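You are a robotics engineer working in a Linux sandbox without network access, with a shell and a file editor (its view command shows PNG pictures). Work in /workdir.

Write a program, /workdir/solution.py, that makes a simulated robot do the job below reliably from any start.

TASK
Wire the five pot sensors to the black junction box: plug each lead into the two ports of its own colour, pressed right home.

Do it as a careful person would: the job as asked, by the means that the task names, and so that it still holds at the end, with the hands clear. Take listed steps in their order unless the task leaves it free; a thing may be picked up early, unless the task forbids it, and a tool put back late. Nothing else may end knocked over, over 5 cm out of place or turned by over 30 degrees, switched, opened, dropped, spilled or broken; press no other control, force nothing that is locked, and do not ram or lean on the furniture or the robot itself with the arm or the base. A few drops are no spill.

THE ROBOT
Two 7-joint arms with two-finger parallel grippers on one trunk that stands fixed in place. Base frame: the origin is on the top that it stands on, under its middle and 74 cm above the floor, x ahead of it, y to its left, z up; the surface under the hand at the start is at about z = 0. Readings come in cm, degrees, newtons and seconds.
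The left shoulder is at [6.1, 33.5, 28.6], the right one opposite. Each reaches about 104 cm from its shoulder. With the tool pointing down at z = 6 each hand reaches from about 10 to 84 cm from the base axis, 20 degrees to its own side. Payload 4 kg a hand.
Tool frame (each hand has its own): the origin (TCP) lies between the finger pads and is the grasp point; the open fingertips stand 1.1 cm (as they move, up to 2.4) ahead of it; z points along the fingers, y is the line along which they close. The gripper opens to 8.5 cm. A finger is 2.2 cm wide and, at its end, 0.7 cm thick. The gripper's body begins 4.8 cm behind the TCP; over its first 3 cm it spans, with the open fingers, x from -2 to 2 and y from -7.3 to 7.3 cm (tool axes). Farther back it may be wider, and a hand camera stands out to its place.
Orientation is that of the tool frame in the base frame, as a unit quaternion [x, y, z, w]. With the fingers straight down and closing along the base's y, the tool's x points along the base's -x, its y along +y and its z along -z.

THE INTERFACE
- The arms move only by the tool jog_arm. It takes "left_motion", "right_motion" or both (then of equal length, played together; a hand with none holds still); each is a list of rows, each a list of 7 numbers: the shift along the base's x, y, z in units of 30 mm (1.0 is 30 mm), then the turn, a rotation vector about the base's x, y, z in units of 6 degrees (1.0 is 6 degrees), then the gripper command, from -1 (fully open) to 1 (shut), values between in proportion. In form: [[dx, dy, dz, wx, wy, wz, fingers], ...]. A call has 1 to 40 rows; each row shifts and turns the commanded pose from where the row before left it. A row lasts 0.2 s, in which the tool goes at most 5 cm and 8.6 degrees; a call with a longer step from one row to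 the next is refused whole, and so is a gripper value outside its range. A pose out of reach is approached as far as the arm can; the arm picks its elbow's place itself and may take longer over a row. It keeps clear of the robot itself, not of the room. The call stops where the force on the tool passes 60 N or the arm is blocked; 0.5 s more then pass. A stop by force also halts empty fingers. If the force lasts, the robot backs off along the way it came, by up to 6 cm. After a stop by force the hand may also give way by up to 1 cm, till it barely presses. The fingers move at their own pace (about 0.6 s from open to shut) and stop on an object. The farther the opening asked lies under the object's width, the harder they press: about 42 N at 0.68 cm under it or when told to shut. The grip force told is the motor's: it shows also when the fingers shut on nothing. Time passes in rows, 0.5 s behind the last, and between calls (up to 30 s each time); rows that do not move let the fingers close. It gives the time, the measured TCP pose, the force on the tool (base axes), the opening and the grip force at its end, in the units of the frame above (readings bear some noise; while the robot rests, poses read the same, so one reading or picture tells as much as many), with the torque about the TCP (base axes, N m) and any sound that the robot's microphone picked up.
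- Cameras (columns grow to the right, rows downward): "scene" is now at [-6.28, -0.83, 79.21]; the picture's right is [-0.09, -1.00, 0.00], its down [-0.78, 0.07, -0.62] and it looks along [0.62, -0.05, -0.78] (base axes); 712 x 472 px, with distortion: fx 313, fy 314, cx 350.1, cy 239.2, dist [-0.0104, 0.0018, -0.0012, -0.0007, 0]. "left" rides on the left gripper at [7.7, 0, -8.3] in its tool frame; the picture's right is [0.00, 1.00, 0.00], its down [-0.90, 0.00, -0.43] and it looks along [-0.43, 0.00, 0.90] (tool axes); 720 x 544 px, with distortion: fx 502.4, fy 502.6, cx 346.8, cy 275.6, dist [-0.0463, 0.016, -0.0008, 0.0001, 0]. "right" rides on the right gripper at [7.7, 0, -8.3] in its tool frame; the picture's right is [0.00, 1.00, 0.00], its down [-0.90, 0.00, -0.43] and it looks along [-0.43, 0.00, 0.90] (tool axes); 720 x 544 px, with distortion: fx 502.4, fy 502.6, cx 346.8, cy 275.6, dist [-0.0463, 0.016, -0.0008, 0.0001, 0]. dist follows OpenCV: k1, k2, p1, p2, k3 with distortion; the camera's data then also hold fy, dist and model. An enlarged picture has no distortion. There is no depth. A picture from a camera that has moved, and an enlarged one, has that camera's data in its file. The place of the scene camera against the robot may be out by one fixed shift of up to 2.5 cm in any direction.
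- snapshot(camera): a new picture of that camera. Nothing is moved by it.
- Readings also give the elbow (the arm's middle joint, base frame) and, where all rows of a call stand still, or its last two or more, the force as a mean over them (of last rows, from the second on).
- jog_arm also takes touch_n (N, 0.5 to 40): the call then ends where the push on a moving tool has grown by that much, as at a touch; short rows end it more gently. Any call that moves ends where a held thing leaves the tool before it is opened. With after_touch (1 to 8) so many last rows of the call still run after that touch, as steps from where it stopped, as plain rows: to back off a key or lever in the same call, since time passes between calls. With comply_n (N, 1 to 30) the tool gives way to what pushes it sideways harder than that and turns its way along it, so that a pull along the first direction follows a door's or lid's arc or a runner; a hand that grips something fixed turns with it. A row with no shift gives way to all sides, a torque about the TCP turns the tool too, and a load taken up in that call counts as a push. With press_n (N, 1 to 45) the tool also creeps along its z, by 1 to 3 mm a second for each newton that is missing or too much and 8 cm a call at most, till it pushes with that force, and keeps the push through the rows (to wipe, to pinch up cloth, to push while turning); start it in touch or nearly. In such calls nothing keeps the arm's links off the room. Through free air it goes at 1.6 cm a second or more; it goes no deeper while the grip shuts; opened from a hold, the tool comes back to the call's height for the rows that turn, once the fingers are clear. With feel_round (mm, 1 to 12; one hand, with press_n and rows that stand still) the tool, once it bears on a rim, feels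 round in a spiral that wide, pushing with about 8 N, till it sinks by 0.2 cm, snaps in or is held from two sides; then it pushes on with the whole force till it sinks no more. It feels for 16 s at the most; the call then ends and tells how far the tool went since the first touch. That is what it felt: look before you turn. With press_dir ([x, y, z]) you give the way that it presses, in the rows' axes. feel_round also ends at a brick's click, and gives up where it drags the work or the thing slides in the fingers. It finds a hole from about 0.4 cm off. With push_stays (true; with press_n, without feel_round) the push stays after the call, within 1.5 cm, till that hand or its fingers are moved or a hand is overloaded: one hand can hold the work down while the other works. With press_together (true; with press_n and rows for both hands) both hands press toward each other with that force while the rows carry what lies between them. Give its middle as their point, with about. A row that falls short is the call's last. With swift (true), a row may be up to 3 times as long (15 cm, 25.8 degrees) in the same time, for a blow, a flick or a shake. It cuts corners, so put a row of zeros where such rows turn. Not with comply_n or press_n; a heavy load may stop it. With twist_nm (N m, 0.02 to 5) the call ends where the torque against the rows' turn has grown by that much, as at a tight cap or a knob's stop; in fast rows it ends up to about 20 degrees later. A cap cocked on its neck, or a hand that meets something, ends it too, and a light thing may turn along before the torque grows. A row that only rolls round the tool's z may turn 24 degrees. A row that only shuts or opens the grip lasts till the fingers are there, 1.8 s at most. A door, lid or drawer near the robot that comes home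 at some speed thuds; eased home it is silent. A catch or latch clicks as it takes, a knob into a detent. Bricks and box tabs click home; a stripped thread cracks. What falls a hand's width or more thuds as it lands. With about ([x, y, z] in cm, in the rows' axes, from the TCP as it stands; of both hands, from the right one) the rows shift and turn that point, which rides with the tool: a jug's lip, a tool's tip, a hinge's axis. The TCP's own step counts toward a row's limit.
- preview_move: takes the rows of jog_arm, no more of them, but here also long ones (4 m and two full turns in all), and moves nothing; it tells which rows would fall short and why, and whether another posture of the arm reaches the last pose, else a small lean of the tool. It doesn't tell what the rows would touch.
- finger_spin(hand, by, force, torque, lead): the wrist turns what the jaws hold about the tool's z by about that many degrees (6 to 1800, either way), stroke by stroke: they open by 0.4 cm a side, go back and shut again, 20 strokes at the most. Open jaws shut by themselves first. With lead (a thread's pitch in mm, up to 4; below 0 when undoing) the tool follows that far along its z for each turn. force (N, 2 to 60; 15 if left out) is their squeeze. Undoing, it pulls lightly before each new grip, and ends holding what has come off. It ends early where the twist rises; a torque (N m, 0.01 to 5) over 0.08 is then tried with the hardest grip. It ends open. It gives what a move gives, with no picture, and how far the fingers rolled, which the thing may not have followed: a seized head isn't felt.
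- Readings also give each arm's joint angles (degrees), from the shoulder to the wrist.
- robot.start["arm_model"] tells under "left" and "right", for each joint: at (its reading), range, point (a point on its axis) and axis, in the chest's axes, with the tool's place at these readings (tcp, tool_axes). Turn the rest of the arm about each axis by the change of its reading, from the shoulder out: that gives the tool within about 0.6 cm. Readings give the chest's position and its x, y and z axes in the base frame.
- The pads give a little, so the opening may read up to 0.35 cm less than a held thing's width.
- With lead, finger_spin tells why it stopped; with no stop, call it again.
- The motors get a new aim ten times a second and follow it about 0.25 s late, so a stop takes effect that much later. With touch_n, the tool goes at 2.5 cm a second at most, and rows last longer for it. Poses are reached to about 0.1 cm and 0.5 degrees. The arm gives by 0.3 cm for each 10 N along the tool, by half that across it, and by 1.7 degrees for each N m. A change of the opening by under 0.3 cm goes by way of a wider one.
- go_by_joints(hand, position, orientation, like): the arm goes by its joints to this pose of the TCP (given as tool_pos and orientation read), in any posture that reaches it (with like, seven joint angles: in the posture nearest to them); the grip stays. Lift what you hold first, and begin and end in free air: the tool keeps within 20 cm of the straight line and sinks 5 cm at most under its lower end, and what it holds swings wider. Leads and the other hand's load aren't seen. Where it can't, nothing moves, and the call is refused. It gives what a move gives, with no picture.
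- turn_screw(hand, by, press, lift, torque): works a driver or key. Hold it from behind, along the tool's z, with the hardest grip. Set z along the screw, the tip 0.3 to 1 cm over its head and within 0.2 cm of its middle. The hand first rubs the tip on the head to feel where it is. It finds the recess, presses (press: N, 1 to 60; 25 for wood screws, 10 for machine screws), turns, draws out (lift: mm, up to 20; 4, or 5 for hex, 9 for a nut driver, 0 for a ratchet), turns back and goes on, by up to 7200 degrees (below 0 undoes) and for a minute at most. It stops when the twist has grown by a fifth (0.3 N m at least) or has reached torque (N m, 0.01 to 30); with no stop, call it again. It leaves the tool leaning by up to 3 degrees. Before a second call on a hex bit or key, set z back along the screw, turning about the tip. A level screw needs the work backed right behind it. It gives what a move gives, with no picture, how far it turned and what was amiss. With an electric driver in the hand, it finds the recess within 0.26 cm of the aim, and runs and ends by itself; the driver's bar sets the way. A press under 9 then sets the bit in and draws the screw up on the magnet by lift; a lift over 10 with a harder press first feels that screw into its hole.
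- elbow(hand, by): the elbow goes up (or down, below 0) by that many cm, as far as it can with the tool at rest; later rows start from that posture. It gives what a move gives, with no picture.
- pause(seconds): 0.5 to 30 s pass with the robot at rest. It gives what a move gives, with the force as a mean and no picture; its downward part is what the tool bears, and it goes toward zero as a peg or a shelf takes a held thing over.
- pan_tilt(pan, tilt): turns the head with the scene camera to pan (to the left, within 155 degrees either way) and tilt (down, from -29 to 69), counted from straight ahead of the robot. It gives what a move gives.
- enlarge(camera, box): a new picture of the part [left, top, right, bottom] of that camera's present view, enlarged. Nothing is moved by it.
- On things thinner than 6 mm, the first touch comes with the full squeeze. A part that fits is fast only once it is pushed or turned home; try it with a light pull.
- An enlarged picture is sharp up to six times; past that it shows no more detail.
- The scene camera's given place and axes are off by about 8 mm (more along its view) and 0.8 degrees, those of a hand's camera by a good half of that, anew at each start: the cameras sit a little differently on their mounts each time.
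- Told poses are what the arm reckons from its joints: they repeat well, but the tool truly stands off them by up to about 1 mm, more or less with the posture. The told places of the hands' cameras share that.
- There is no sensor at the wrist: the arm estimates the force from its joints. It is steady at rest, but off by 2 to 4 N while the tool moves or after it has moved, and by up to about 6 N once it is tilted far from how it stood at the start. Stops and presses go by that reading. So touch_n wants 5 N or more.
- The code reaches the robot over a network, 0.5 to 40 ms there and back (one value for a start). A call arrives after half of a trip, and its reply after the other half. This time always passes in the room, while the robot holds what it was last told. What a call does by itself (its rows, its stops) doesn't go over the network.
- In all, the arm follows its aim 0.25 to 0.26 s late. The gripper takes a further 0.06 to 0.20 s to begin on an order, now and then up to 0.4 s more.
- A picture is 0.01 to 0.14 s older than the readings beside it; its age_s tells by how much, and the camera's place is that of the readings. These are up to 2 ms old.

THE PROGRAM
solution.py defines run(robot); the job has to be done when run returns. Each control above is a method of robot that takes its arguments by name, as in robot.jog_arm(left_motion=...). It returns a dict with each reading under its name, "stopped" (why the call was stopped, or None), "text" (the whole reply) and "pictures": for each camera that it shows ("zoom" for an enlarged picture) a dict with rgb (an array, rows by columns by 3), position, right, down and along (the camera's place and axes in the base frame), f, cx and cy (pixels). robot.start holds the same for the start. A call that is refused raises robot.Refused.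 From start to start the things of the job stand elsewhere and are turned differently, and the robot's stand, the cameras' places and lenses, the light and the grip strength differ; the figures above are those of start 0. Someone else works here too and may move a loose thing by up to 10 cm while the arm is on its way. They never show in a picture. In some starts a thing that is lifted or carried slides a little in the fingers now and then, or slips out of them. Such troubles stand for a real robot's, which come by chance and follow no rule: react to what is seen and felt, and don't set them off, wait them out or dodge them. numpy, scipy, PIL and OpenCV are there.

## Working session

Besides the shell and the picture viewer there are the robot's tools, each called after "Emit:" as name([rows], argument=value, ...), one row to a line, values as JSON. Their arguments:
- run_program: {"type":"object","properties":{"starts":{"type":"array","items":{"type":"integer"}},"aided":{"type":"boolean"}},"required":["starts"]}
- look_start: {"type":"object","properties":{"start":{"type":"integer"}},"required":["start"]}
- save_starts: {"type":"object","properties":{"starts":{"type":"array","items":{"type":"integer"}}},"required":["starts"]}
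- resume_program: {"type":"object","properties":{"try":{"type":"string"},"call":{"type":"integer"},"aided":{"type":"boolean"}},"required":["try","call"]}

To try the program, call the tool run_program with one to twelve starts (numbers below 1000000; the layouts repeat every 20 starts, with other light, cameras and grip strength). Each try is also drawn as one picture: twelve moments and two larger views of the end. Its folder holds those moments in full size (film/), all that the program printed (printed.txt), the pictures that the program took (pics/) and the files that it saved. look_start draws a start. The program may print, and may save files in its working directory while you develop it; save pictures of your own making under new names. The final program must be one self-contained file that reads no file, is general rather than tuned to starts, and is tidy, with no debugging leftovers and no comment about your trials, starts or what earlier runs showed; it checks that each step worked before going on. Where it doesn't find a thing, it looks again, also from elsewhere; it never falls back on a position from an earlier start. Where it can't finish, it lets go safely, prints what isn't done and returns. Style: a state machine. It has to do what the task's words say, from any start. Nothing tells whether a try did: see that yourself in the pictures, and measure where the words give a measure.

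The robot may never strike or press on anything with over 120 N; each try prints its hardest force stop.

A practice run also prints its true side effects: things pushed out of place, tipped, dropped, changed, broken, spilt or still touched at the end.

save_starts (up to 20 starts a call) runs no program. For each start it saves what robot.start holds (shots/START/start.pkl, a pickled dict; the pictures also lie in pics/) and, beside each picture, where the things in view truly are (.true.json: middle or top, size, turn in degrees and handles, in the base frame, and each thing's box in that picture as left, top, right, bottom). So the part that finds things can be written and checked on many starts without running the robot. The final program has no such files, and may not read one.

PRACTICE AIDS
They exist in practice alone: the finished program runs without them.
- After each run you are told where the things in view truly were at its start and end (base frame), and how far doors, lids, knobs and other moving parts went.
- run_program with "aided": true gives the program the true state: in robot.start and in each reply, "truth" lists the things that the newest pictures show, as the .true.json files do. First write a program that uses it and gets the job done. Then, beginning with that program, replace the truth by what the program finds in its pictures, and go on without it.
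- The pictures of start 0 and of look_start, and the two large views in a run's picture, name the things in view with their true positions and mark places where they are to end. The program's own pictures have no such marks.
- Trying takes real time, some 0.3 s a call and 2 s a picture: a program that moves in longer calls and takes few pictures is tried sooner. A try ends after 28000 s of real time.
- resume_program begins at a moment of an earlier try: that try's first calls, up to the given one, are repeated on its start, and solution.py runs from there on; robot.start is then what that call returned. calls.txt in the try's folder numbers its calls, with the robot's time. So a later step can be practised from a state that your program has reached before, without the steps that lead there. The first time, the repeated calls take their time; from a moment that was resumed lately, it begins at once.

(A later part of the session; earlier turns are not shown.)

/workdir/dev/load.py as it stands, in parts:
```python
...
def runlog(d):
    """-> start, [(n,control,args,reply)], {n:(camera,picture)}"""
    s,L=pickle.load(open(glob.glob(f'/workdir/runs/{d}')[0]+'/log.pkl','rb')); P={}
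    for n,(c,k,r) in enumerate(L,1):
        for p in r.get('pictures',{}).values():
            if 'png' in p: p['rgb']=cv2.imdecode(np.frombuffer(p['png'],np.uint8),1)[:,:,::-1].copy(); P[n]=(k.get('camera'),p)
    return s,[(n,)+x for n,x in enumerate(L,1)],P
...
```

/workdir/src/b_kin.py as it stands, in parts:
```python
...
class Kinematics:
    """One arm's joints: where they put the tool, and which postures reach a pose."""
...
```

```bash
cd /workdir && cat src/h_job.py
```

```text
# --------------------------------------------------------------------------- the job

GRIP_TILT = 35.0
SLANT_GRIP = Plug(np.array([0.62, 0.0, 1.88]), heading(90 - GRIP_TILT)[[0, 2, 1]])
PICK_OPENING, TAKE_OPENING, RELEASE_OPENING = 2.8, 4.0, 2.6
ROW = {"left": "junction box", "right": "sensor"}


def is_slanted(grip):
    return angle_between(grip.axis, SLANT_GRIP.axis) < 20


def pose_for(grip, plug, azimuth):
    """The tool's pose, heading about `azimuth`, in which a plug held by that grip lies where `plug` is."""
    R = slant(azimuth, GRIP_TILT)
    now = R @ grip.axis
    R = turn(np.cross(now, plug.axis) / np.sinc(angle_between(now, plug.axis) / 180)) @ R
    return plug.centre - R @ grip.centre, R


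def backed(pose, distance):
    return pose[0] - distance * pose[1][:, 2], pose[1]


def raised(pose, height):
    return pose[0] + height * UP, pose[1]


def upright(tip):
    return Plug(tip + PIN_END * UP, -UP)


def hanging_pose(grip, spot, toward):
    """The pose from which a lead's free plug just touches the spot, with the cable leaving `toward` an azimuth."""
    out, height = (4.4, 35.5) if is_slanted(grip) else (7.7, 39.5)
    azimuth = toward if grip.axis[0] > 0 else toward + 180
    return spot - out * heading(toward) + height * UP, slant(azimuth, 0)


def flat_grasp(plug, azimuth, pitch, roll):
    """The pose in which the fingers take a lying plug from above, their tips just off the table."""
    R = slant(azimuth, pitch)
    R = turn(heading(azimuth) * np.radians(roll)) @ R
    lowest = np.abs(R[2]) @ [1.1, PICK_OPENING / 2 + 0.7, 2.4]
    return plug.centre + R[:, 2] * (lowest + 0.3 - plug.centre[2]) / R[2, 2], R


class Job:
    """The state machine. The left hand serves the junction box and the right hand the sensors. A plug can
    only be pushed in from a slanted grip, which a hand takes while the other hand stands it on its pin."""

    def __init__(self, robot):
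        self.rig = Planner(robot)
        self.eyes = Eyes(self.rig)
        self.names, self.stands = None, {}
        self.colour = None
        self.held = {hand: None for hand in HANDS}
        self.seated = set()
        self.seen = {}
        self.missed = []
        self.troubles = {}

    def run(self):
        state = self.survey
        while state:
            try:
                state = state()
            except (Trouble, self.rig.robot.Refused) as trouble:
                print(f"{self.colour or 'survey'}, {state.__name__}: {trouble}")
                self.troubles[self.colour] = self.troubles.get(self.colour, 0) + 1
                state = self.recover

    # ---- what is where

    def port(self, hand, colour=None):
        first = 5 if hand == "left" else 0
        return self.rig.board.ports[self.names.index(colour or self.colour, first)]

    def port_azimuth(self, hand):
        """The box hand leans along its row over the empty ports, the sensor hand back over the pots."""
        yaw = self.rig.board.yaw
        if hand == "left":
            return yaw - 90
        return min(yaw, bearing(self.port(hand) - 18 * heading(yaw) - self.rig.arm[hand].points[1]) - 22)

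    def on_table(self, point):
        return self.rig.board.distance(point) > 0 and 12 < point[0] < 85 and self.rig.wall < point[1] < 85

    def holds_plug(self, hand):
        return self.rig.grip[hand] == 1 and 1.15 < self.rig.width(hand) < 1.65

    def note_plugs(self, view, colours):
        for colour in colours:
            plugs = self.eyes.sight(view, colour).lying(self.on_table)
            if len(plugs) > len(self.seen.get(colour, [])):
                self.seen[colour] = plugs

    def overviews(self, hand):
        """Poses from which the hand's camera covers its side of the table."""
        y = self.rig.board.origin[1] + 40 if hand == "left" else self.rig.wall + 21
        return [self.eyes.aimed(hand, slant(180, tilt), np.array([x, y, 0]), 44) for x, tilt in ((57, -22), (40, -15))]

    def choose_stand(self, taker):
        """A spot before the board where the taker can get at a standing plug, and the azimuth it comes from."""
        giver, rig, options = OTHER[taker], self.rig, []
        ys, azimuths = ((3, -3, 9), (-90,)) if taker == "left" else ((10, 4, 16, 22), (35, 20, 45))
        for (i, x), (j, y), (k, azimuth) in product(enumerate((31, 28, 34)), enumerate(ys), enumerate(azimuths)):
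            spot = np.array([x, y, 0.0])
            cost = 0.4 * (i + j + k) + 2 * max(8 - rig.board.distance(spot), 0)
            if cost < min([option[0] for option in options], default=np.inf):
                taking, q = rig.posture(taker, backed(pose_for(SLANT_GRIP, upright(spot), azimuth), 4))
                if q is not None:
                    hang = raised(hanging_pose(Plug(UP, -heading(0)), spot, 90 * SIDE[taker]), 4)
                    options.append((cost + taking + rig.posture(giver, hang, rig.balls(taker, q))[0], spot, azimuth))
        if not options:
            raise Trouble("no room before the board")
        return min(options, key=lambda option: option[0])[1:]

    def watch_pose(self, taker, aside):
        """Where the taker looks down at its stand from, `aside` cm toward the board."""
        spot, azimuth = self.stands[taker]
        p, R = self.eyes.aimed(taker, slant(azimuth, 15), spot + 2.5 * UP, 22)
        return p + aside * heading(azimuth + 90 * SIDE[taker]), R

    # ---- states

    def survey(self):
        rig, eyes = self.rig, self.eyes
        scene = eyes.snapshot("scene")
        rig.board, match = find_board(scene)
        rig.wall = right_edge(scene)[0] + 1
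        rig.set_both_fingers(TAKE_OPENING)
        rig.travel("right", (np.array([36.0, -24, 28]), slant(-60, 0)))
        if match < 0.3:
            rig.travel("left", (np.array([36.0, 34, 28]), slant(60, 0)))
            raise Trouble("the board does not show")
        middle, views, wide = rig.board.ports.mean(0), [], []
        for hand in HANDS:
            outward = bearing(middle - rig.arm[hand].points[1]) + 180
            for tilt, roll in ((30, 70), (15, 0), (30, -70)):
                rig.travel(hand, eyes.aimed(hand, slant(outward, -tilt) @ turn(UP * np.radians(roll)), middle, 34))
                views.append(eyes.snapshot(hand))
            if hand == "right":
                rig.wall = right_edge(eyes.snapshot("scene"))[0] + 1
                rig.board, tints = eyes.calibrate(views)
                names = eyes.name_ports(tints)
            first, second = self.overviews(hand)
            rig.travel(hand, first)
            wide.append(eyes.snapshot(hand))
            rig.glide({hand: [second]})
            wide.append(eyes.snapshot(hand))
        edge, clearness = right_edge(wide[-1])
        if clearness > 0.3 and abs(edge - rig.wall) < 8:
            rig.wall = edge - 1
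        for view in wide:
            self.note_plugs(view, TINTS)
        self.stands = {hand: self.choose_stand(hand) for hand in HANDS}
        self.names = names
        return self.next_lead

    def next_lead(self):
        """The box's ports are filled from right to left, so that the box hand has no plug in its way."""
        self.missed = []
        for self.colour in self.names[5:]:
            if self.troubles.get(self.colour, 0) < 8 and not all((self.colour, h) in self.seated for h in HANDS):
                return self.decide
        return self.finish

    def decide(self):
        holders = [hand for hand in HANDS if self.held[hand]]
        seated = [hand for hand in HANDS if (self.colour, hand) in self.seated]
        if len(seated) == 2:
            return self.next_lead
        if not holders:
            return self.unplug if seated else self.pick_up
        if len(holders) + len(seated) == 1:
            return self.hand_over
        if not all(is_slanted(self.held[hand]) for hand in holders):
            return self.lay_down
        return self.plug_in

    def search(self):
        rig = self.rig
        self.seen.pop(self.colour, None)
        for hand in HANDS:
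            for pose in self.overviews(hand):
                rig.travel(hand, pose)
                self.note_plugs(self.eyes.snapshot(hand), [self.colour])
                if self.seen.get(self.colour):
                    return self.pick_up
        raise Trouble("the lead is not to be seen")

    def best_grasp(self, hand, plugs, sight=None):
        """The plug that is easiest to take, and the pose for it."""
        rig, best = self.rig, (np.inf, None, None)
        for plug in plugs:
            base = (12 * sight.clutter(plug) if sight else 0) \
                + 5 * sum(np.linalg.norm(plug.centre - place) < 1.5 for place in self.missed) \
                + 0.05 * np.linalg.norm(plug.centre - rig.pose(hand)[0])
            for flip, pitch, roll in product((0, 180), (0, 14, -14), (0, 9, -9)):
                cost = base + 0.012 * flip + 0.1 * abs(pitch) + 0.25 * abs(roll)
                if cost < best[0]:
                    pose = flat_grasp(plug, bearing(plug.axis) + flip, pitch, roll)
                    cost += rig.posture(hand, pose, swivels=(0, 15 * -SIDE[hand]))[0]
                    if cost < best[0] and rig.posture(hand, raised(pose, 11))[1] is not None:
                        best = (cost, plug, pose)
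        if best[1] is None:
            raise Trouble("no plug of the lead is within reach")
        return best[1:]

    def pick_up(self):
        rig, eyes = self.rig, self.eyes
        if not self.seen.get(self.colour):
            return self.search
        plugs = self.seen[self.colour]
        hand = "left" if plugs[0].centre[1] > rig.board.origin[1] / 2 else "right"
        rig.set_fingers(hand, PICK_OPENING)
        rig.travel(OTHER[hand], self.watch_pose(OTHER[hand], 0))
        plug, grasp = self.best_grasp(hand, plugs)
        for _ in range(3):
            rig.travel(hand, raised(grasp, 11))
            sight = eyes.sight(eyes.close_up(hand, plug.centre, 7), self.colour)
            plugs = sight.lying(self.on_table)
            if not plugs:
                sight = eyes.sight(eyes.snapshot(hand), self.colour)
                plugs = sight.lying(self.on_table)
            if not plugs:
                return self.search
            self.seen[self.colour] = plugs
            plug, grasp = self.best_grasp(hand, plugs, sight)
            rig.travel(hand, raised(grasp, 11 if angle_between(grasp[1][:, 0], rig.pose(hand)[1][:, 0]) > 14 else 6))
            sight = eyes.sight(eyes.close_up(hand, plug.centre, 4), self.colour)
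            close = sight.lying(lambda point: np.linalg.norm(point - plug.centre) < 1.5)
            if close:
                grasp = (grasp[0] + close[0].centre - plug.centre, grasp[1])
                break
        else:
            raise Trouble("the plug does not stay in view")
        self.missed.append(plug.centre)
        rig.glide({hand: [raised(grasp, 3), grasp]}, speed=8)
        rig.set_fingers(hand, 0)
        if not self.holds_plug(hand):
            raise Trouble("the fingers did not get the plug alone")
        self.held[hand] = close[0].seen_from(rig.pose(hand))
        self.seen.pop(self.colour)
        return self.decide

    def carry_to_stand(self, giver, hang):
        """Lift the lead clear and bring it over the stand."""
        rig = self.rig
        p, R = rig.pose(giver)
        if np.linalg.norm((p - hang[0])[:2]) < 30 and np.linalg.norm(rotvec(hang[1] @ R.T)) < 0.4:
            rig.glide({giver: [raised(hang, -3), raised(hang, 1.5)]}, speed=12)
            return
        y = max(p[1], rig.wall + 15)
        rig.glide({giver: [(p + 8 * UP, R), (np.array([min(p[0], 47), y, 33]), R), (np.array([31, y, 43.5]), R)]},
                  speed=14)
        rig.travel(giver, raised(hang, 4), floor=34)

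    def standing_plug(self, taker):
        """The plug at the taker's stand, from two pictures; None if it does not show or is not still."""
        rig, eyes = self.rig, self.eyes
        spot, sights, plug = self.stands[taker][0], [], None
        for aside in (0, 6):
            rig.travel(taker, self.watch_pose(taker, aside))
            view = eyes.close_up(taker, plug.centre if plug else spot + 2.5 * UP, 4.5 if plug else 7.5)
            sights.append(eyes.sight(view, self.colour))
            axes = leaning(-UP, (spot - view.position) * [1, 1, 0], range(-40, 41, 8))
            found = sights[-1].plugs(PIN_END, axes, lambda point: np.linalg.norm(point - spot) < 12)
            if not found:
                return None
            plug = plug or fit_plug(sights, found[0], lambda p: [p.tip[2] / 0.5, *p.axis[:2] / 0.3])[0]
        plug, share = fit_plug(sights, plug, lambda p: [p.tip[2] / 1.0, *p.axis[:2] / 0.3], (0.9, 0.5, 0.25, 0.12))
        return plug if share > 0.55 else None

    def hand_over(self):
        rig = self.rig
        giver = "left" if self.held["left"] else "right"
        taker = OTHER[giver]
        spot, azimuth = self.stands[taker]
        toward = self.stands[giver][1] if is_slanted(self.held[giver]) else 90 * SIDE[taker]
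        hang = hanging_pose(self.held[giver], spot, toward)
        rig.set_fingers(taker, TAKE_OPENING)
        rig.travel(taker, self.watch_pose(taker, 0))
        self.carry_to_stand(giver, hang)
        for _ in range(4):
            rig.glide({giver: [raised(hang, 0.7)]}, speed=3)
            rig.glide({giver: [raised(hang, -0.7)]}, speed=0.8)
            plug = self.standing_plug(taker)
            if plug and plug.tip[2] < 0.3 and angle_between(plug.axis, -UP) < 14:
                break
            if plug and plug.tip[2] >= 0.3:
                hang = raised(hang, -plug.tip[2] - 0.5)
            elif plug:
                hang = raised(hang, 0.7)
            rig.glide({giver: [raised(hang, 1.5)]}, speed=4)
        else:
            raise Trouble("the free plug does not stand still on its pin")
        grasp = pose_for(SLANT_GRIP, plug, azimuth)
        rig.glide({taker: [backed(grasp, 5)]})
        rig.glide({taker: [grasp]}, speed=6)
        rig.set_fingers(taker, 0)
        if not self.holds_plug(taker):
            raise Trouble("the fingers did not get the standing plug")
        self.held[taker] = SLANT_GRIP
        rig.glide({taker: [raised(grasp, 3)]})
        self.held[taker] = self.grip_seen(taker) or SLANT_GRIP
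        return self.decide

    def grip_seen(self, hand):
        """How the plug sits between the fingers, by the hand's own camera; None if it does not show there."""
        pose = self.rig.pose(hand)
        plug, closing = self.held[hand].carried(pose), pose[1][:, 1]
        sight = self.eyes.sight(self.eyes.close_up(hand, plug.centre, 3.4), self.colour)
        likeness, start = sight.best_near(plug.centre, plug.axis[None], np.outer(np.arange(-12, 13) / 10, plug.axis))
        across = np.cross(closing, plug.axis)

        def prior(p):
            off = p.centre - plug.centre
            return [off @ closing / 0.1, p.axis @ closing / 0.03, off @ across / 0.12, p.axis @ across / 0.05]

        plug, share = fit_plug([sight], start, prior, (0.3, 0.15))
        return plug.seen_from(pose) if likeness > 0.6 and share > 0.3 else None

    def lay_down(self):
        """The hand with the poorer grip lays its plug on its stand, to take it anew from there."""
        rig = self.rig
        hand = max(HANDS, key=lambda h: angle_between(self.held[h].axis, SLANT_GRIP.axis))
        keeper, spot, grip = OTHER[hand], self.stands[hand][0], self.held[hand]
        R = rig.pose(hand)[1]
        plug = grip.carried((np.zeros(3), R))
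        down = spot - PIN_END * plug.axis * [1, 1, 0] - plug.centre
        down[2] = max(2.7, 0.3 - plug.tip[2])
        aside = np.array([spot[0], spot[1] + 23 * SIDE[keeper], 19])
        keep = slant(self.stands[keeper][1], 0)
        rig.glide({keeper: [blend(rig.pose(keeper), (aside, keep), 0.6), (aside, keep)],
                   hand: [raised(rig.pose(hand), -6), (down + 14 * UP, R), (down + 2 * UP, R)]})
        rig.glide({hand: [(down, R)]}, speed=5)
        self.held[hand] = None
        rig.set_fingers(hand, TAKE_OPENING)
        rig.glide({hand: [(down + 7 * UP, R), (down + [0, 8 * SIDE[hand], 13], R)]})
        return self.decide

    def port_pose(self, hand, height):
        """The pose that has the held plug's tip that far over its port."""
        return pose_for(self.held[hand], upright(self.port(hand) + height * UP), self.port_azimuth(hand))

    def plug_in(self):
        rig = self.rig
        hand = "left" if self.held["left"] else "right"
        over = self.port_pose(hand, 2.0)
        ways = {hand: [backed(over, 16)]}
        if hand == "left":
            board = rig.board
            wait = (self.port("left") + board.axes @ [-19, -3, 15], slant(self.port_azimuth("right"), GRIP_TILT))
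            ways["right"] = [wait]
            for h, sideways in (("left", 9), ("right", -4)):
                p, R = blend(rig.pose(h), ways[h][0], 0.3)
                ways[h].insert(0, (np.array([p[0], p[1] + sideways, max(p[2], 19)]), R))
        rig.glide(ways)
        rig.clutter = ARCH_HEIGHT
        rig.glide({hand: [over]}, speed=14)
        for attempt in range(3):
            self.held[hand] = self.grip_seen(hand) or self.held[hand]
            rig.glide({hand: [self.port_pose(hand, 1.0), self.port_pose(hand, 0.2)]}, speed=4)
            reply = rig.stay(hand, 3, press_n=24, press_dir=[0, 0, -1], feel_round=5)
            depth = (self.port(hand) - self.held[hand].carried(rig.pose(hand)).tip)[2]
            if "snap" in reply["text"] or depth > 0.8:
                break
            rig.glide({hand: [self.port_pose(hand, 2.0)]}, speed=6)
        else:
            raise Trouble(f"the plug does not go into the {ROW[hand]} port")
        self.held[hand] = None
        self.seated.add((self.colour, hand))
        rig.set_fingers(hand, RELEASE_OPENING)
        home = rig.pose(hand)
        rig.glide({hand: [backed(home, 5)]}, speed=10)
        self.plug_height(hand)
        away = [backed(home, 18)]
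        if hand == "left":
            away.append((away[0][0] + rig.board.axes @ [0, 16, 4], home[1]))
        rig.glide({hand: away})
        return self.decide

    def plug_height(self, hand):
        """How far the plug's body stands off its port."""
        plug = Plug(self.port(hand) + BODY_END * UP, -UP)
        sight = self.eyes.sight(self.eyes.close_up(hand, plug.centre, 4), self.colour)
        likeness, start = sight.best_near(plug.centre, plug.axis[None], np.outer(np.arange(-3, 13) / 10, UP))
        found, share = fit_plug([sight], start, lambda p: [*(p.centre - plug.centre)[:2] / 0.05, *p.axis[:2] / 0.05])
        return found.centre[2] - plug.centre[2], likeness, share

    def unplug(self):
        return self.finish

    def recover(self):
        return self.finish

    def finish(self):
        return None


def run(robot):
    Job(robot).run()
```

```bash
cd /workdir && cat dev/dbg.py dev/load.py dev/fake.py dev/t6.py
```

```text
import pickle, time
np.set_printoptions(precision=2, suppress=True, linewidth=170)
LOG=[]
def note(*a):
    with open('dbg.txt','a') as f: print(*a,file=f)
_call=Rig.call
def _logged(self,control,**k):
    t=time.time(); r=_call(self,control,**k); LOG.append((control,k,r))
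    s=f"#{len(LOG)} {control} {time.time()-t:.1f}s"
    if 'left_tool_pos' in r:
        s+=f" t={r['time']}"
        for h in HANDS:
            if h+'_motion' in k or k.get('hand')==h:
                s+=f" {h[0].upper()}{r[h+'_tool_pos']} F{r[h+'_wrist_force']} w{r[h+'_width']}/{r[h+'_finger_force']} J{[round(v) for v in r[h+'_joint angles']]}"
        extra=[l for l in r['text'].split('\n') if not l.startswith(('time','left_','right_','chest','head pan','left joints','right joints','stops so'))]
        if extra: s+=' !! '+' | '.join(extra)
    note(s); return r
Rig.call=_logged
def dump(robot):
    for _,_,r in LOG:
        for p in r.get('pictures',{}).values():
            if 'rgb' in p: p['png']=cv2.imencode('.png',p['rgb'][:,:,::-1])[1].tobytes(); del p['rgb']
    pickle.dump((robot.start,LOG),open('log.pkl','wb'))
def truth(name):
    for _,_,r in LOG[::-1]:
        if r.get('truth'): return [t for t in r['truth'] if t['name']==name]
import glob,pickle,json,sys,time
for _f in sorted(glob.glob('/workdir/src/*.py')): exec(compile(open(_f).read(),_f,'exec'))
np.set_printoptions(precision=2, suppress=True, linewidth=170)
def shot(i):
    return pickle.load(open(f'/workdir/shots/{i}/start.pkl','rb')), json.load(open(f'/workdir/shots/{i}/pics/000_scene.true.json'))['things']
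def named(T,n): return [t for t in T if t['name']==n]
def tile(ims,cols,path='/workdir/view/a.png',w=None):
    if w: ims=[cv2.resize(i,(w,int(i.shape[0]*w/i.shape[1])),interpolation=cv2.INTER_AREA) for i in ims]
    h=max(i.shape[0] for i in ims); W=max(i.shape[1] for i in ims); ims=[np.pad(i,((0,h-i.shape[0]),(0,W-i.shape[1]),(0,0))) for i in ims]
    while len(ims)%cols: ims.append(np.zeros_like(ims[0]))
    cv2.imwrite(path,np.vstack([np.hstack(ims[i:i+cols]) for i in range(0,len(ims),cols)])[:,:,::-1])
def runlog(d):
    """-> start, [(n,control,args,reply)], {n:(camera,picture)}"""
    s,L=pickle.load(open(glob.glob(f'/workdir/runs/{d}')[0]+'/log.pkl','rb')); P={}
    for n,(c,k,r) in enumerate(L,1):
        for p in r.get('pictures',{}).values():
            if 'png' in p: p['rgb']=cv2.imdecode(np.frombuffer(p['png'],np.uint8),1)[:,:,::-1].copy(); P[n]=(k.get('camera'),p)
    return s,[(n,)+x for n,x in enumerate(L,1)],P
def label(im,t):
    im=np.ascontiguousarray(im); cv2.putText(im,str(t),(4,22),0,.8,(255,255,0),2); return im
from load import *
class Fake:
    """kinematic stand-in for the robot"""
    class Refused(Exception): pass
    def __init__(s,i,verbose=True):
        s.start,s.T=shot(i); s.r=dict(s.start); s.k={h:Kinematics(s.start,h) for h in HANDS}; s.q={h:np.radians(s.start[h+'_joint angles']) for h in HANDS}; s.t=0; s.v=verbose; s.trace=[]
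    def _rep(s):
        for h in HANDS:
            p,R,pts,_=s.k[h].chain(s.q[h]); s.r[h+'_tool_pos']=p; s.r[h+'_orientation']=Rotation.from_matrix(R).as_quat(); s.r[h+'_joint angles']=np.degrees(s.q[h]); s.r[h+'_elbow']=pts[3]
        s.r['stopped']=None; s.r['time']=s.t; return dict(s.r)
    def go_by_joints(s,hand,position,orientation,like):
        d=np.abs(np.array(like)-np.degrees(s.q[hand])).max(); s.t+=d/20+.5; s.q[hand]=np.radians(like); r=s._rep()
        if s.v: print('  joints',hand,np.round(position),np.round(like),'%.0f deg'%d,'elbow',np.round(r[hand+'_elbow']))
        return r
    def jog_arm(s,left_motion=None,right_motion=None,**k):
        rows={h:m for h,m in (('left',left_motion),('right',right_motion)) if m}; P={h:s.k[h].chain(s.q[h])[:2] for h in rows}
        for i in range(len(next(iter(rows.values())))):
            for h,m in rows.items():
                p,R=P[h]; P[h]=p+3*np.array(m[i][:3]),turn(np.radians(6*np.array(m[i][3:6])))@R
                q=s.k[h].step_to(s.q[h],P[h])
                if q is None: print('  !!! OUT OF REACH',h,P[h][0])
                else: s.q[h]=q
            s.trace.append(dict(s.q)); s.t+=.2
        s.t+=.5; r=s._rep()
        if s.v:
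            for h in rows: print('  jog',h,np.round(P[h][0]),np.round(np.degrees(s.q[h])),'elbow',np.round(r[h+'_elbow']))
        return r
# dry run of the whole job on the kinematic fake, vision replaced by truth
from fake import *
import load
def dry(i,verbose=False):
    f=Fake(i,verbose); J=Job(f); g=J.rig; T=f.T
    b=named(T,'sensor bar')[0]; g.board=Board(*b['centre'][:2],b['yaw']-90)
    edges={0:-60,1:-68,2:-45,3:-58,4:-53,5:-53,6:-63,7:-53,8:-47,9:-58,10:-53,11:-68,12:-66,13:-63,14:-48,15:-58,16:-64,17:-58,18:-48,19:-48}
    g.wall=edges[i]-1
    for h in HANDS: f.q[h]=g.posture(h,J.overviews(h)[1])[1]
    g.reading=f._rep()
    J.names='red yellow green blue white green red white yellow blue'.split()
    J.stands={h:J.choose_stand(h) for h in HANDS}
    for c in TINTS:
        L=np.array(named(T,c+' lead')[0]['centre']); J.seen[c]=[]
        for t in named(T,c+' plug'):
            p=np.array(t['centre']); a=heading(t['yaw']+90)
            if abs(a@unit(p-L))<.8: a=unit((p-L)*[1,1,0])
            J.seen[c].append(Plug(p,a*np.sign(a@(p-L))))
    class S:
        def lying(s,w): return [p for p in J.seen[J.colour] if w(p.centre)]
        def clutter(s,p): return 0
    J.eyes.sight=lambda *a:S(); J.eyes.close_up=lambda *a:None
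    J.holds_plug=lambda h:True; J.grip_seen=lambda h:None; J.plug_height=lambda h:None
    def sp(t):
        for a in (0,6): g.travel(t,J.watch_pose(t,a))
        return upright(J.stands[t][0])
    J.standing_plug=sp; f.r['text']='snap'
    st=J.next_lead; worst={}
    while st:
        f.trace=[]; t0=f.t; both=all(J.held.values()); name=st.__name__
        if verbose and name not in('decide','next_lead'): print('==',J.colour,name)
        try: st=st()
        except Trouble as x: print(i,'TROUBLE',J.colour,name,x); break
        for q in f.trace:
            for h in HANDS:
                G=np.r_[g.gaps(h,q[h],g.balls(OTHER[h],q[OTHER[h]])),g.arm[h].margin(q[h])]
                for k,(nm,lim) in enumerate((('wall',2),('table',-.2),('board',-1.5),('trunk',1),('arms',2),('joint',6))):
                    if G[k]<lim: key=(J.colour,name,h if nm!='arms' else '',nm); worst[key]=min(worst.get(key,99),round(G[k],1))
    print(i,'t=%.0f'%f.t,[(s[0][:2].tolist(),s[1]) for s in J.stands.values()],{' '.join(k):float(v) for k,v in worst.items()})
if __name__=='__main__':
    if len(sys.argv)>1: dry(int(sys.argv[1]),True)
    else:
        for i in range(20): dry(i)
```

View /workdir/start0/pics/000_scene.png

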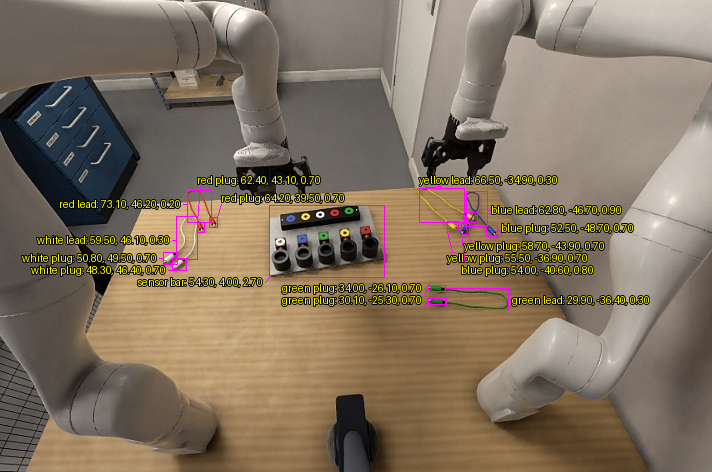

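```bash
cd /workdir && ls runs | tr '\n' ' '; ls runs/006_start4 runs/006_start4/film; cat dev/e1.py | head -60
```

```text
002_start4 003_start4 004_start4 005_start4 006_start4 007_start4 008_start4 010_start40 010_start42 010_start46 010_start51 011_start43 011_start47 011_start50 011_start52 011_start53 011_start54 011_start55 011_start58 runs/006_start4:
calls.txt
film
film.png
log.pkl
pics
printed.txt
solution.py

runs/006_start4/film:
00_0s.png
01_7s.png
02_17s.png
03_23s.png
04_29s.png
05_34s.png
06_34s.png
07_41s.png
08_46s.png
09_51s.png
10_58s.png
11_58s.png

SEAT=np.array([0.62,0,1.88])
def zoom(g,cam,p,half):
    c=LOG_LAST[cam] if cam=='scene' else None
    if c is None:
        q,R=g.pose(cam); c=dict(position=q+R@[7.7,0,-8.3],right=R@[0,1,0],down=R@[-.9,0,-.43],along=R@[-.43,0,.9],f=502.4,cx=346.8,cy=275.6)
    d=np.array(p)-c['position']; u=c['cx']+c['f']*d@c['right']/(d@c['along']); v=c['cy']+c['f']*d@c['down']/(d@c['along'])
    h=half*c['f']/(d@c['along'])
    return g.call('enlarge',camera=cam,box=[max(0,u-h*1.3),max(0,v-h),u+h*1.3,v+h])
LOG_LAST={}
def joint_to(g,h,p,R,sw=0):
    pose=(np.array(p,float),R); return g.go_by_joints(h,pose,g.arm[h].posture(pose,sw))
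def low(col): return min(truth(col+' plug'),key=lambda t:t['centre'][2])

def brief(col): return [(t['centre'],t['yaw'],t['tilt']) for t in truth(col+' plug')]
def receive(g,h,col,az):
    R=slant(az,35); o='left' if h=='right' else 'right'
    g.call('pause',seconds=.5); print(brief(col))
    z=low(col)['centre'][2]
    g.shift(o,UP*(2.6-z)); print(brief(col))
    g.shift(o,-UP*.9,speed=.6); print(brief(col))
    g.call('pause',seconds=.5); print(brief(col))
    C=np.array(low(col)['centre']); p=C-R@SEAT
    for off in (R@[0,5,-8],R@[0,-5,-8],R@[0,0,-5]):
        g.move({h:[(p+off,R)]}); g.call('snapshot',camera=h); zoom(g,h,C,4); print(brief(col))
    C=np.array(low(col)['centre']); p=C-R@SEAT
    g.move({h:[(p,R)]},speed=6); zoom(g,h,C,3); print(brief(col))
    g.set_fingers(h,0); zoom(g,h,C,3); print(brief(col))
def W(p,az,t): return (np.array(p,float),slant(az,t))
def run(robot):
    g=Rig(robot); LOG_LAST['scene']=robot.start['pictures']['scene']
    try:
        g.grip['right']=grip_for(3.2); g.grip['left']=grip_for(4)
        g.call('jog_arm',right_motion=[[0,0,0,0,0,-4,g.grip['right']]]*11,left_motion=[[0,0,0,0,0,4,g.grip['left']]]*11)
        g.call('elbow',hand='right',by=10)
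        g.move({'right':[W([43.3,-21.2,10],80,0),W([43.3,-21.2,2.6],80,0)],'left':[W([33,18,18],-90,35)]}); g.set_fingers('right',0)
        g.move({'right':[W([40,-22,44],140,0),W([32,-9,43],250,0)]})
        zoom(g,'scene',[35,5,18],28)
        receive(g,'left','green',-90)
        g.move({'left':[W([32,10,20],-90,20),W([32,14,24],-90,0)],'right':[W([32,-14,24],270,-5),W([32,-3,2.7],270,0)]})
        zoom(g,'scene',[35,5,15],28)
        g.set_fingers('right',3.2)
        g.move({'right':[W([32,-12,16],270,0)]})
        zoom(g,'scene',[35,5,15],28); print(brief('green'))
        g.move({'left':[W([33,20,38],-90,0),W([36,37,40],-115,0)],'right':[W([30,-3,20],330,10),W([26,18,16],45,35)]})
        g.set_fingers('right',4)
        zoom(g,'scene',[35,25,22],28)
        receive(g,'right','green',45)
        zoom(g,'scene',[35,25,22],28)
        g.move({'left':[W([45,32,28],-100,25),W([55,18,18],-90,35)],'right':[W([33,15,20],25,35),W([38,4,18],0,35)]})
        zoom(g,'scene',[50,10,15],25)
        g.call('snapshot',camera='left'); g.call('snapshot',camera='right')
    finally:
        dump(robot)
```

View /workdir/runs/006_start4/film.png

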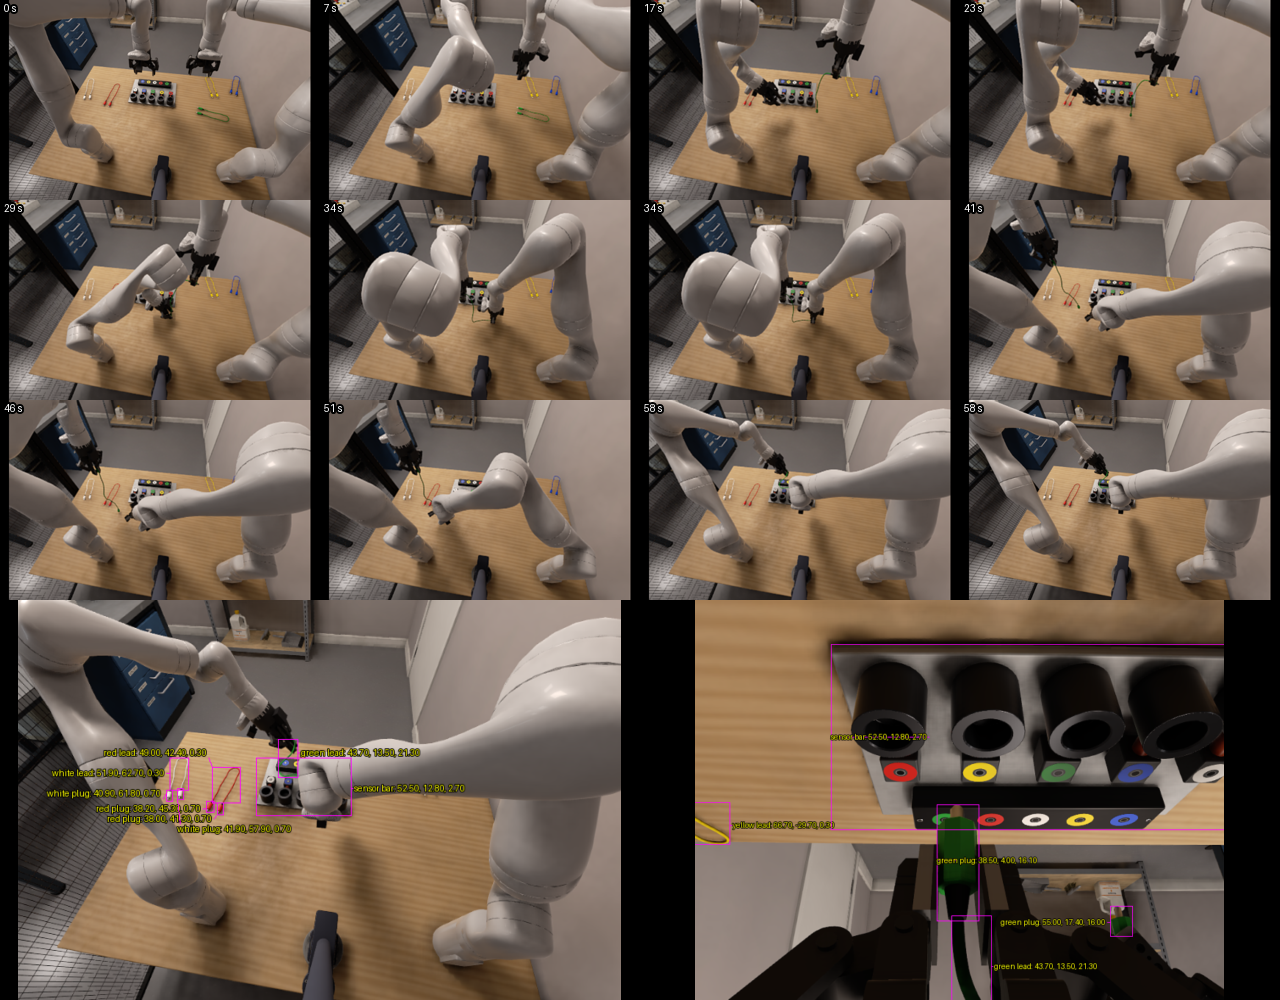

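```bash
cd /workdir/dev && python -c "
from load import *
s,L,P=runlog('006_start4')
for n,c,k,r in L:
    if 'right_motion' in k and n>28: print(n,r['right_tool_pos'],r['right_elbow'],np.round(r['right_joint angles']))
print(np.degrees(Kinematics(s,'right').low),np.degrees(Kinematics(s,'right').high)); print(Kinematics(s,'right').points)
"
```

```text
29 [25.94, 18.11, 15.92] [8.69, -13.49, 65.8] [ 84.  28.   6. 114.  62.  18.  90.]
30 [25.93, 18.1, 15.92] [8.5, -13.51, 65.8] [ 84.  28.   7. 114.  63.  17.  89.]
36 [25.97, 32.96, 10.65] [12.0, -2.7, 57.21] [ 80.  47.  -4.  85.  54.  29. 100.]
39 [32.91, 25.88, 10.67] [14.3, -6.2, 60.01] [74. 42.  2. 98. 58. 16. 99.]
42 [30.73, 30.76, 8.14] [13.7, -2.61, 56.6] [77. 48.  0. 89. 57. 21. 98.]
45 [32.68, 32.67, 4.15] [15.01, -0.01, 53.12] [76. 54.  1. 84. 58. 19. 98.]
47 [32.68, 32.67, 4.17] [14.91, 0.0, 53.11] [76. 54.  1. 84. 58. 19. 98.]
50 [37.99, 3.94, 17.97] [10.79, -15.32, 66.5] [ 76.  26.  11. 112.  47.  38.  76.]
[-175. -126. -175.    2. -175. -117. -175.] [175. 126. 175. 145. 175. 117. 175.]
[[  6.01 -32.99  15.76]
 [  6.01 -33.53  28.59]
 [ 13.71 -34.15  48.17]
 [ 21.03 -33.66  67.9 ]
 [ 36.22 -19.85  64.18]
 [ 44.12 -13.08  62.21]
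 [ 44.08 -13.06  45.47]]
```

```bash
cd /workdir/dev && python t6.py 0 | head -64 | cut -c1-150
```

```text
== green pick_up
  jog right [ 38. -40.  34.] [-16.  -9.   1. 110.  -5.  64.  18.] elbow [ -0. -32.  70.]
  joints left [34. -1. 15.] [  43.   23.    2.  114.  -21.   35. -116.] 144 deg elbow [18. 22. 67.]
  joints right [ 34. -26.  14.] [  28.   18.    2.  123.   14.   48. -137.] 155 deg elbow [ 18. -27.  69.]
  jog right [ 34. -26.   9.] [  29.   25.    3.  126.   16.   38. -140.] elbow [ 22. -25.  67.]
  jog right [ 34. -26.   3.] [  31.   35.    6.  129.   19.   26. -143.] elbow [ 27. -21.  63.]
  jog right [ 34. -26.   3.] [  31.   35.    6.  129.   19.   26. -143.] elbow [ 27. -21.  63.]
== green hand_over
  jog left [34. -1. 15.] [  43.   23.    2.  114.  -21.   35. -116.] elbow [18. 22. 67.]
  jog left [34. -1. 15.] [  43.   23.    2.  114.  -21.   35. -116.] elbow [18. 22. 67.]
  jog right [ 31. -26.  44.] [  29.   -2.    0.   86.   11.  104. -127.] elbow [  5. -34.  71.]
  joints right [ 34. -11.  44.] [44.  6.  7. 76. -1. 97. 53.] 180 deg elbow [ 10. -30.  70.]
  jog right [ 34. -11.  40.] [44.  6.  6. 83. -1. 91. 52.] elbow [  9. -30.  70.]
  jog right [ 34. -11.  39.] [44.  6.  6. 85. -1. 89. 52.] elbow [  9. -30.  70.]
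  jog left [34. -1. 15.] [  43.   23.    2.  114.  -21.   35. -116.] elbow [18. 22. 67.]
  jog left [40. -1. 15.] [  38.   27.    2.  105.  -20.   40. -112.] elbow [21. 21. 66.]
  jog left [34.  0.  8.] [ -7.  45. -49. 130. -58.  -2. -59.] elbow [35. 37. 59.]
  jog left [34. -2.  4.] [ -4.  57. -54. 128. -54. -14. -60.] elbow [41. 36. 52.]
  jog left [34. -2.  4.] [ -4.  57. -54. 128. -54. -14. -60.] elbow [41. 36. 52.]
  jog left [34. -2.  7.] [ -3.  49. -50. 127. -60.  -6. -59.] elbow [37. 35. 57.]
== green lay_down
  jog left [31. 39. 19.] [ -2.   2.  12. 129.  -1.  49. -75.] elbow [ 8. 34. 71.]
  jog right [31. 18.  5.] [64. 51.  1. 78. -1. 51. 27.] elbow [21. -4. 55.]
  jog right [31. 18.  3.] [64. 52.  1. 79. -1. 49. 27.] elbow [21. -3. 54.]
  jog right [31. 18.  3.] [64. 52.  1. 79. -1. 49. 27.] elbow [21. -3. 54.]
  jog right [31. 10. 16.] [60. 34.  0. 89. -0. 57. 30.] elbow [ 18. -13.  64.]
== green hand_over
  joints right [29. 14. 15.] [ 71.  31.   3.  99.  11.  38. 138.] 108 deg elbow [ 14. -13.  65.]
  jog left [31. 20. 37.] [  17.   -4.   -9.   99.   -1.   85. -115.] elbow [ 3. 34. 71.]
  jog left [31. 20. 36.] [  17.   -4.   -9.  100.   -1.   84. -115.] elbow [ 3. 34. 71.]
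  jog left [31. 20. 35.] [  17.   -4.   -9.  103.   -1.   81. -116.] elbow [ 3. 34. 71.]
  jog right [29. 14. 15.] [ 71.  31.   3.  99.  11.  38. 138.] elbow [ 14. -13.  65.]
  jog right [32. 10. 15.] [ 64.  28.   2. 105.  11.  35. 145.] elbow [ 15. -16.  66.]
  jog right [28. 14.  8.] [105.  41.  39. 121.  25.  -2. 110.] elbow [-1. -6. 60.]
  jog right [31. 16.  4.] [101.  49.  37. 117.  24.  -7. 110.] elbow [ 1. -2. 56.]
  jog right [31. 16.  4.] [101.  49.  37. 117.  24.  -7. 110.] elbow [ 1. -2. 56.]
  jog right [31. 16.  7.] [100.  44.  36. 117.  26.  -2. 111.] elbow [ 2. -4. 59.]
== green plug_in
  jog left [61.  5. 23.] [  8.  39.  -5.  76. -36.  60. -90.] elbow [32. 30. 62.]
  jog right [43. -9. 19.] [ 89.  19.  52. 129.  30.  11. 114.] elbow [  7. -19.  68.]
  jog left [62. -4. 10.] [ 16.  52.  -7.  76. -39.  44. -87.] elbow [38. 25. 54.]
  jog left [62. -4.  8.] [ 15.  54.  -8.  76. -40.  42. -86.] elbow [39. 25. 54.]
  jog left [62. -4.  8.] [ 15.  54.  -8.  76. -40.  42. -86.] elbow [39. 25. 54.]
  jog left [62. -4.  8.] [ 15.  54.  -8.  76. -40.  42. -86.] elbow [39. 25. 54.]
  jog left [62. -1. 12.] [ 13.  49.  -7.  78. -39.  46. -86.] elbow [37. 26. 56.]
  jog left [60. 22. 27.] [-10.  34.  -4.  77. -35.  73. -77.] elbow [29. 37. 64.]
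== green plug_in
  jog right [43.  3. 23.] [ 92.  24.  42. 109.  21.  32. 114.] elbow [  6. -16.  67.]
  jog right [52.  4. 10.] [ 73.  43.  33. 106.  15.  12. 118.] elbow [15. -6. 59.]
  jog right [52.  4.  8.] [ 73.  45.  33. 106.  15.   9. 118.] elbow [15. -4. 58.]
  jog right [52.  4.  8.] [ 73.  45.  33. 106.  15.   9. 118.] elbow [15. -4. 58.]
  jog right [52.  4.  8.] [ 73.  45.  33. 106.  15.   9. 118.] elbow [15. -4. 58.]
  jog right [49.  4. 12.] [ 78.  39.  36. 109.  16.  14. 117.] elbow [12. -7. 61.]
  jog right [42.  3. 23.] [ 95.  24.  45. 110.  20.  31. 113.] elbow [  5. -16.  67.]
== red pick_up
  jog left [60. 22. 27.] [-10.  34.  -4.  77. -35.  73. -77.] elbow [29. 37. 64.]
  joints right [29. 14. 15.] [ 71.  31.   3.  99.  11.  38. 138.] 42 deg elbow [ 14. -13.  65.]
  joints left [64. 40. 14.] [ -6.  46.   1.  69.  -1.  65. -20.] 57 deg elbow [36. 37. 58.]
  jog left [64. 40.  9.] [ -6.  49.   1.  73.  -1.  58. -20.] elbow [38. 37. 56.]
  jog left [64. 40.  3.] [ -6.  54.   1.  75.  -1.  51. -20.] elbow [40. 37. 53.]
  jog left [64. 39.  3.] [ -6.  54.   1.  75.  -1.  51. -20.] elbow [40. 37. 53.]
== red hand_over
  jog right [29. 14. 15.] [ 71.  31.   3.  99.  11.  38. 138.] elbow [ 14. -13.  65.]
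  jog right [29. 14. 15.] [ 71.  31.   3.  99.  11.  38. 138.] elbow [ 14. -13.  65.]
```

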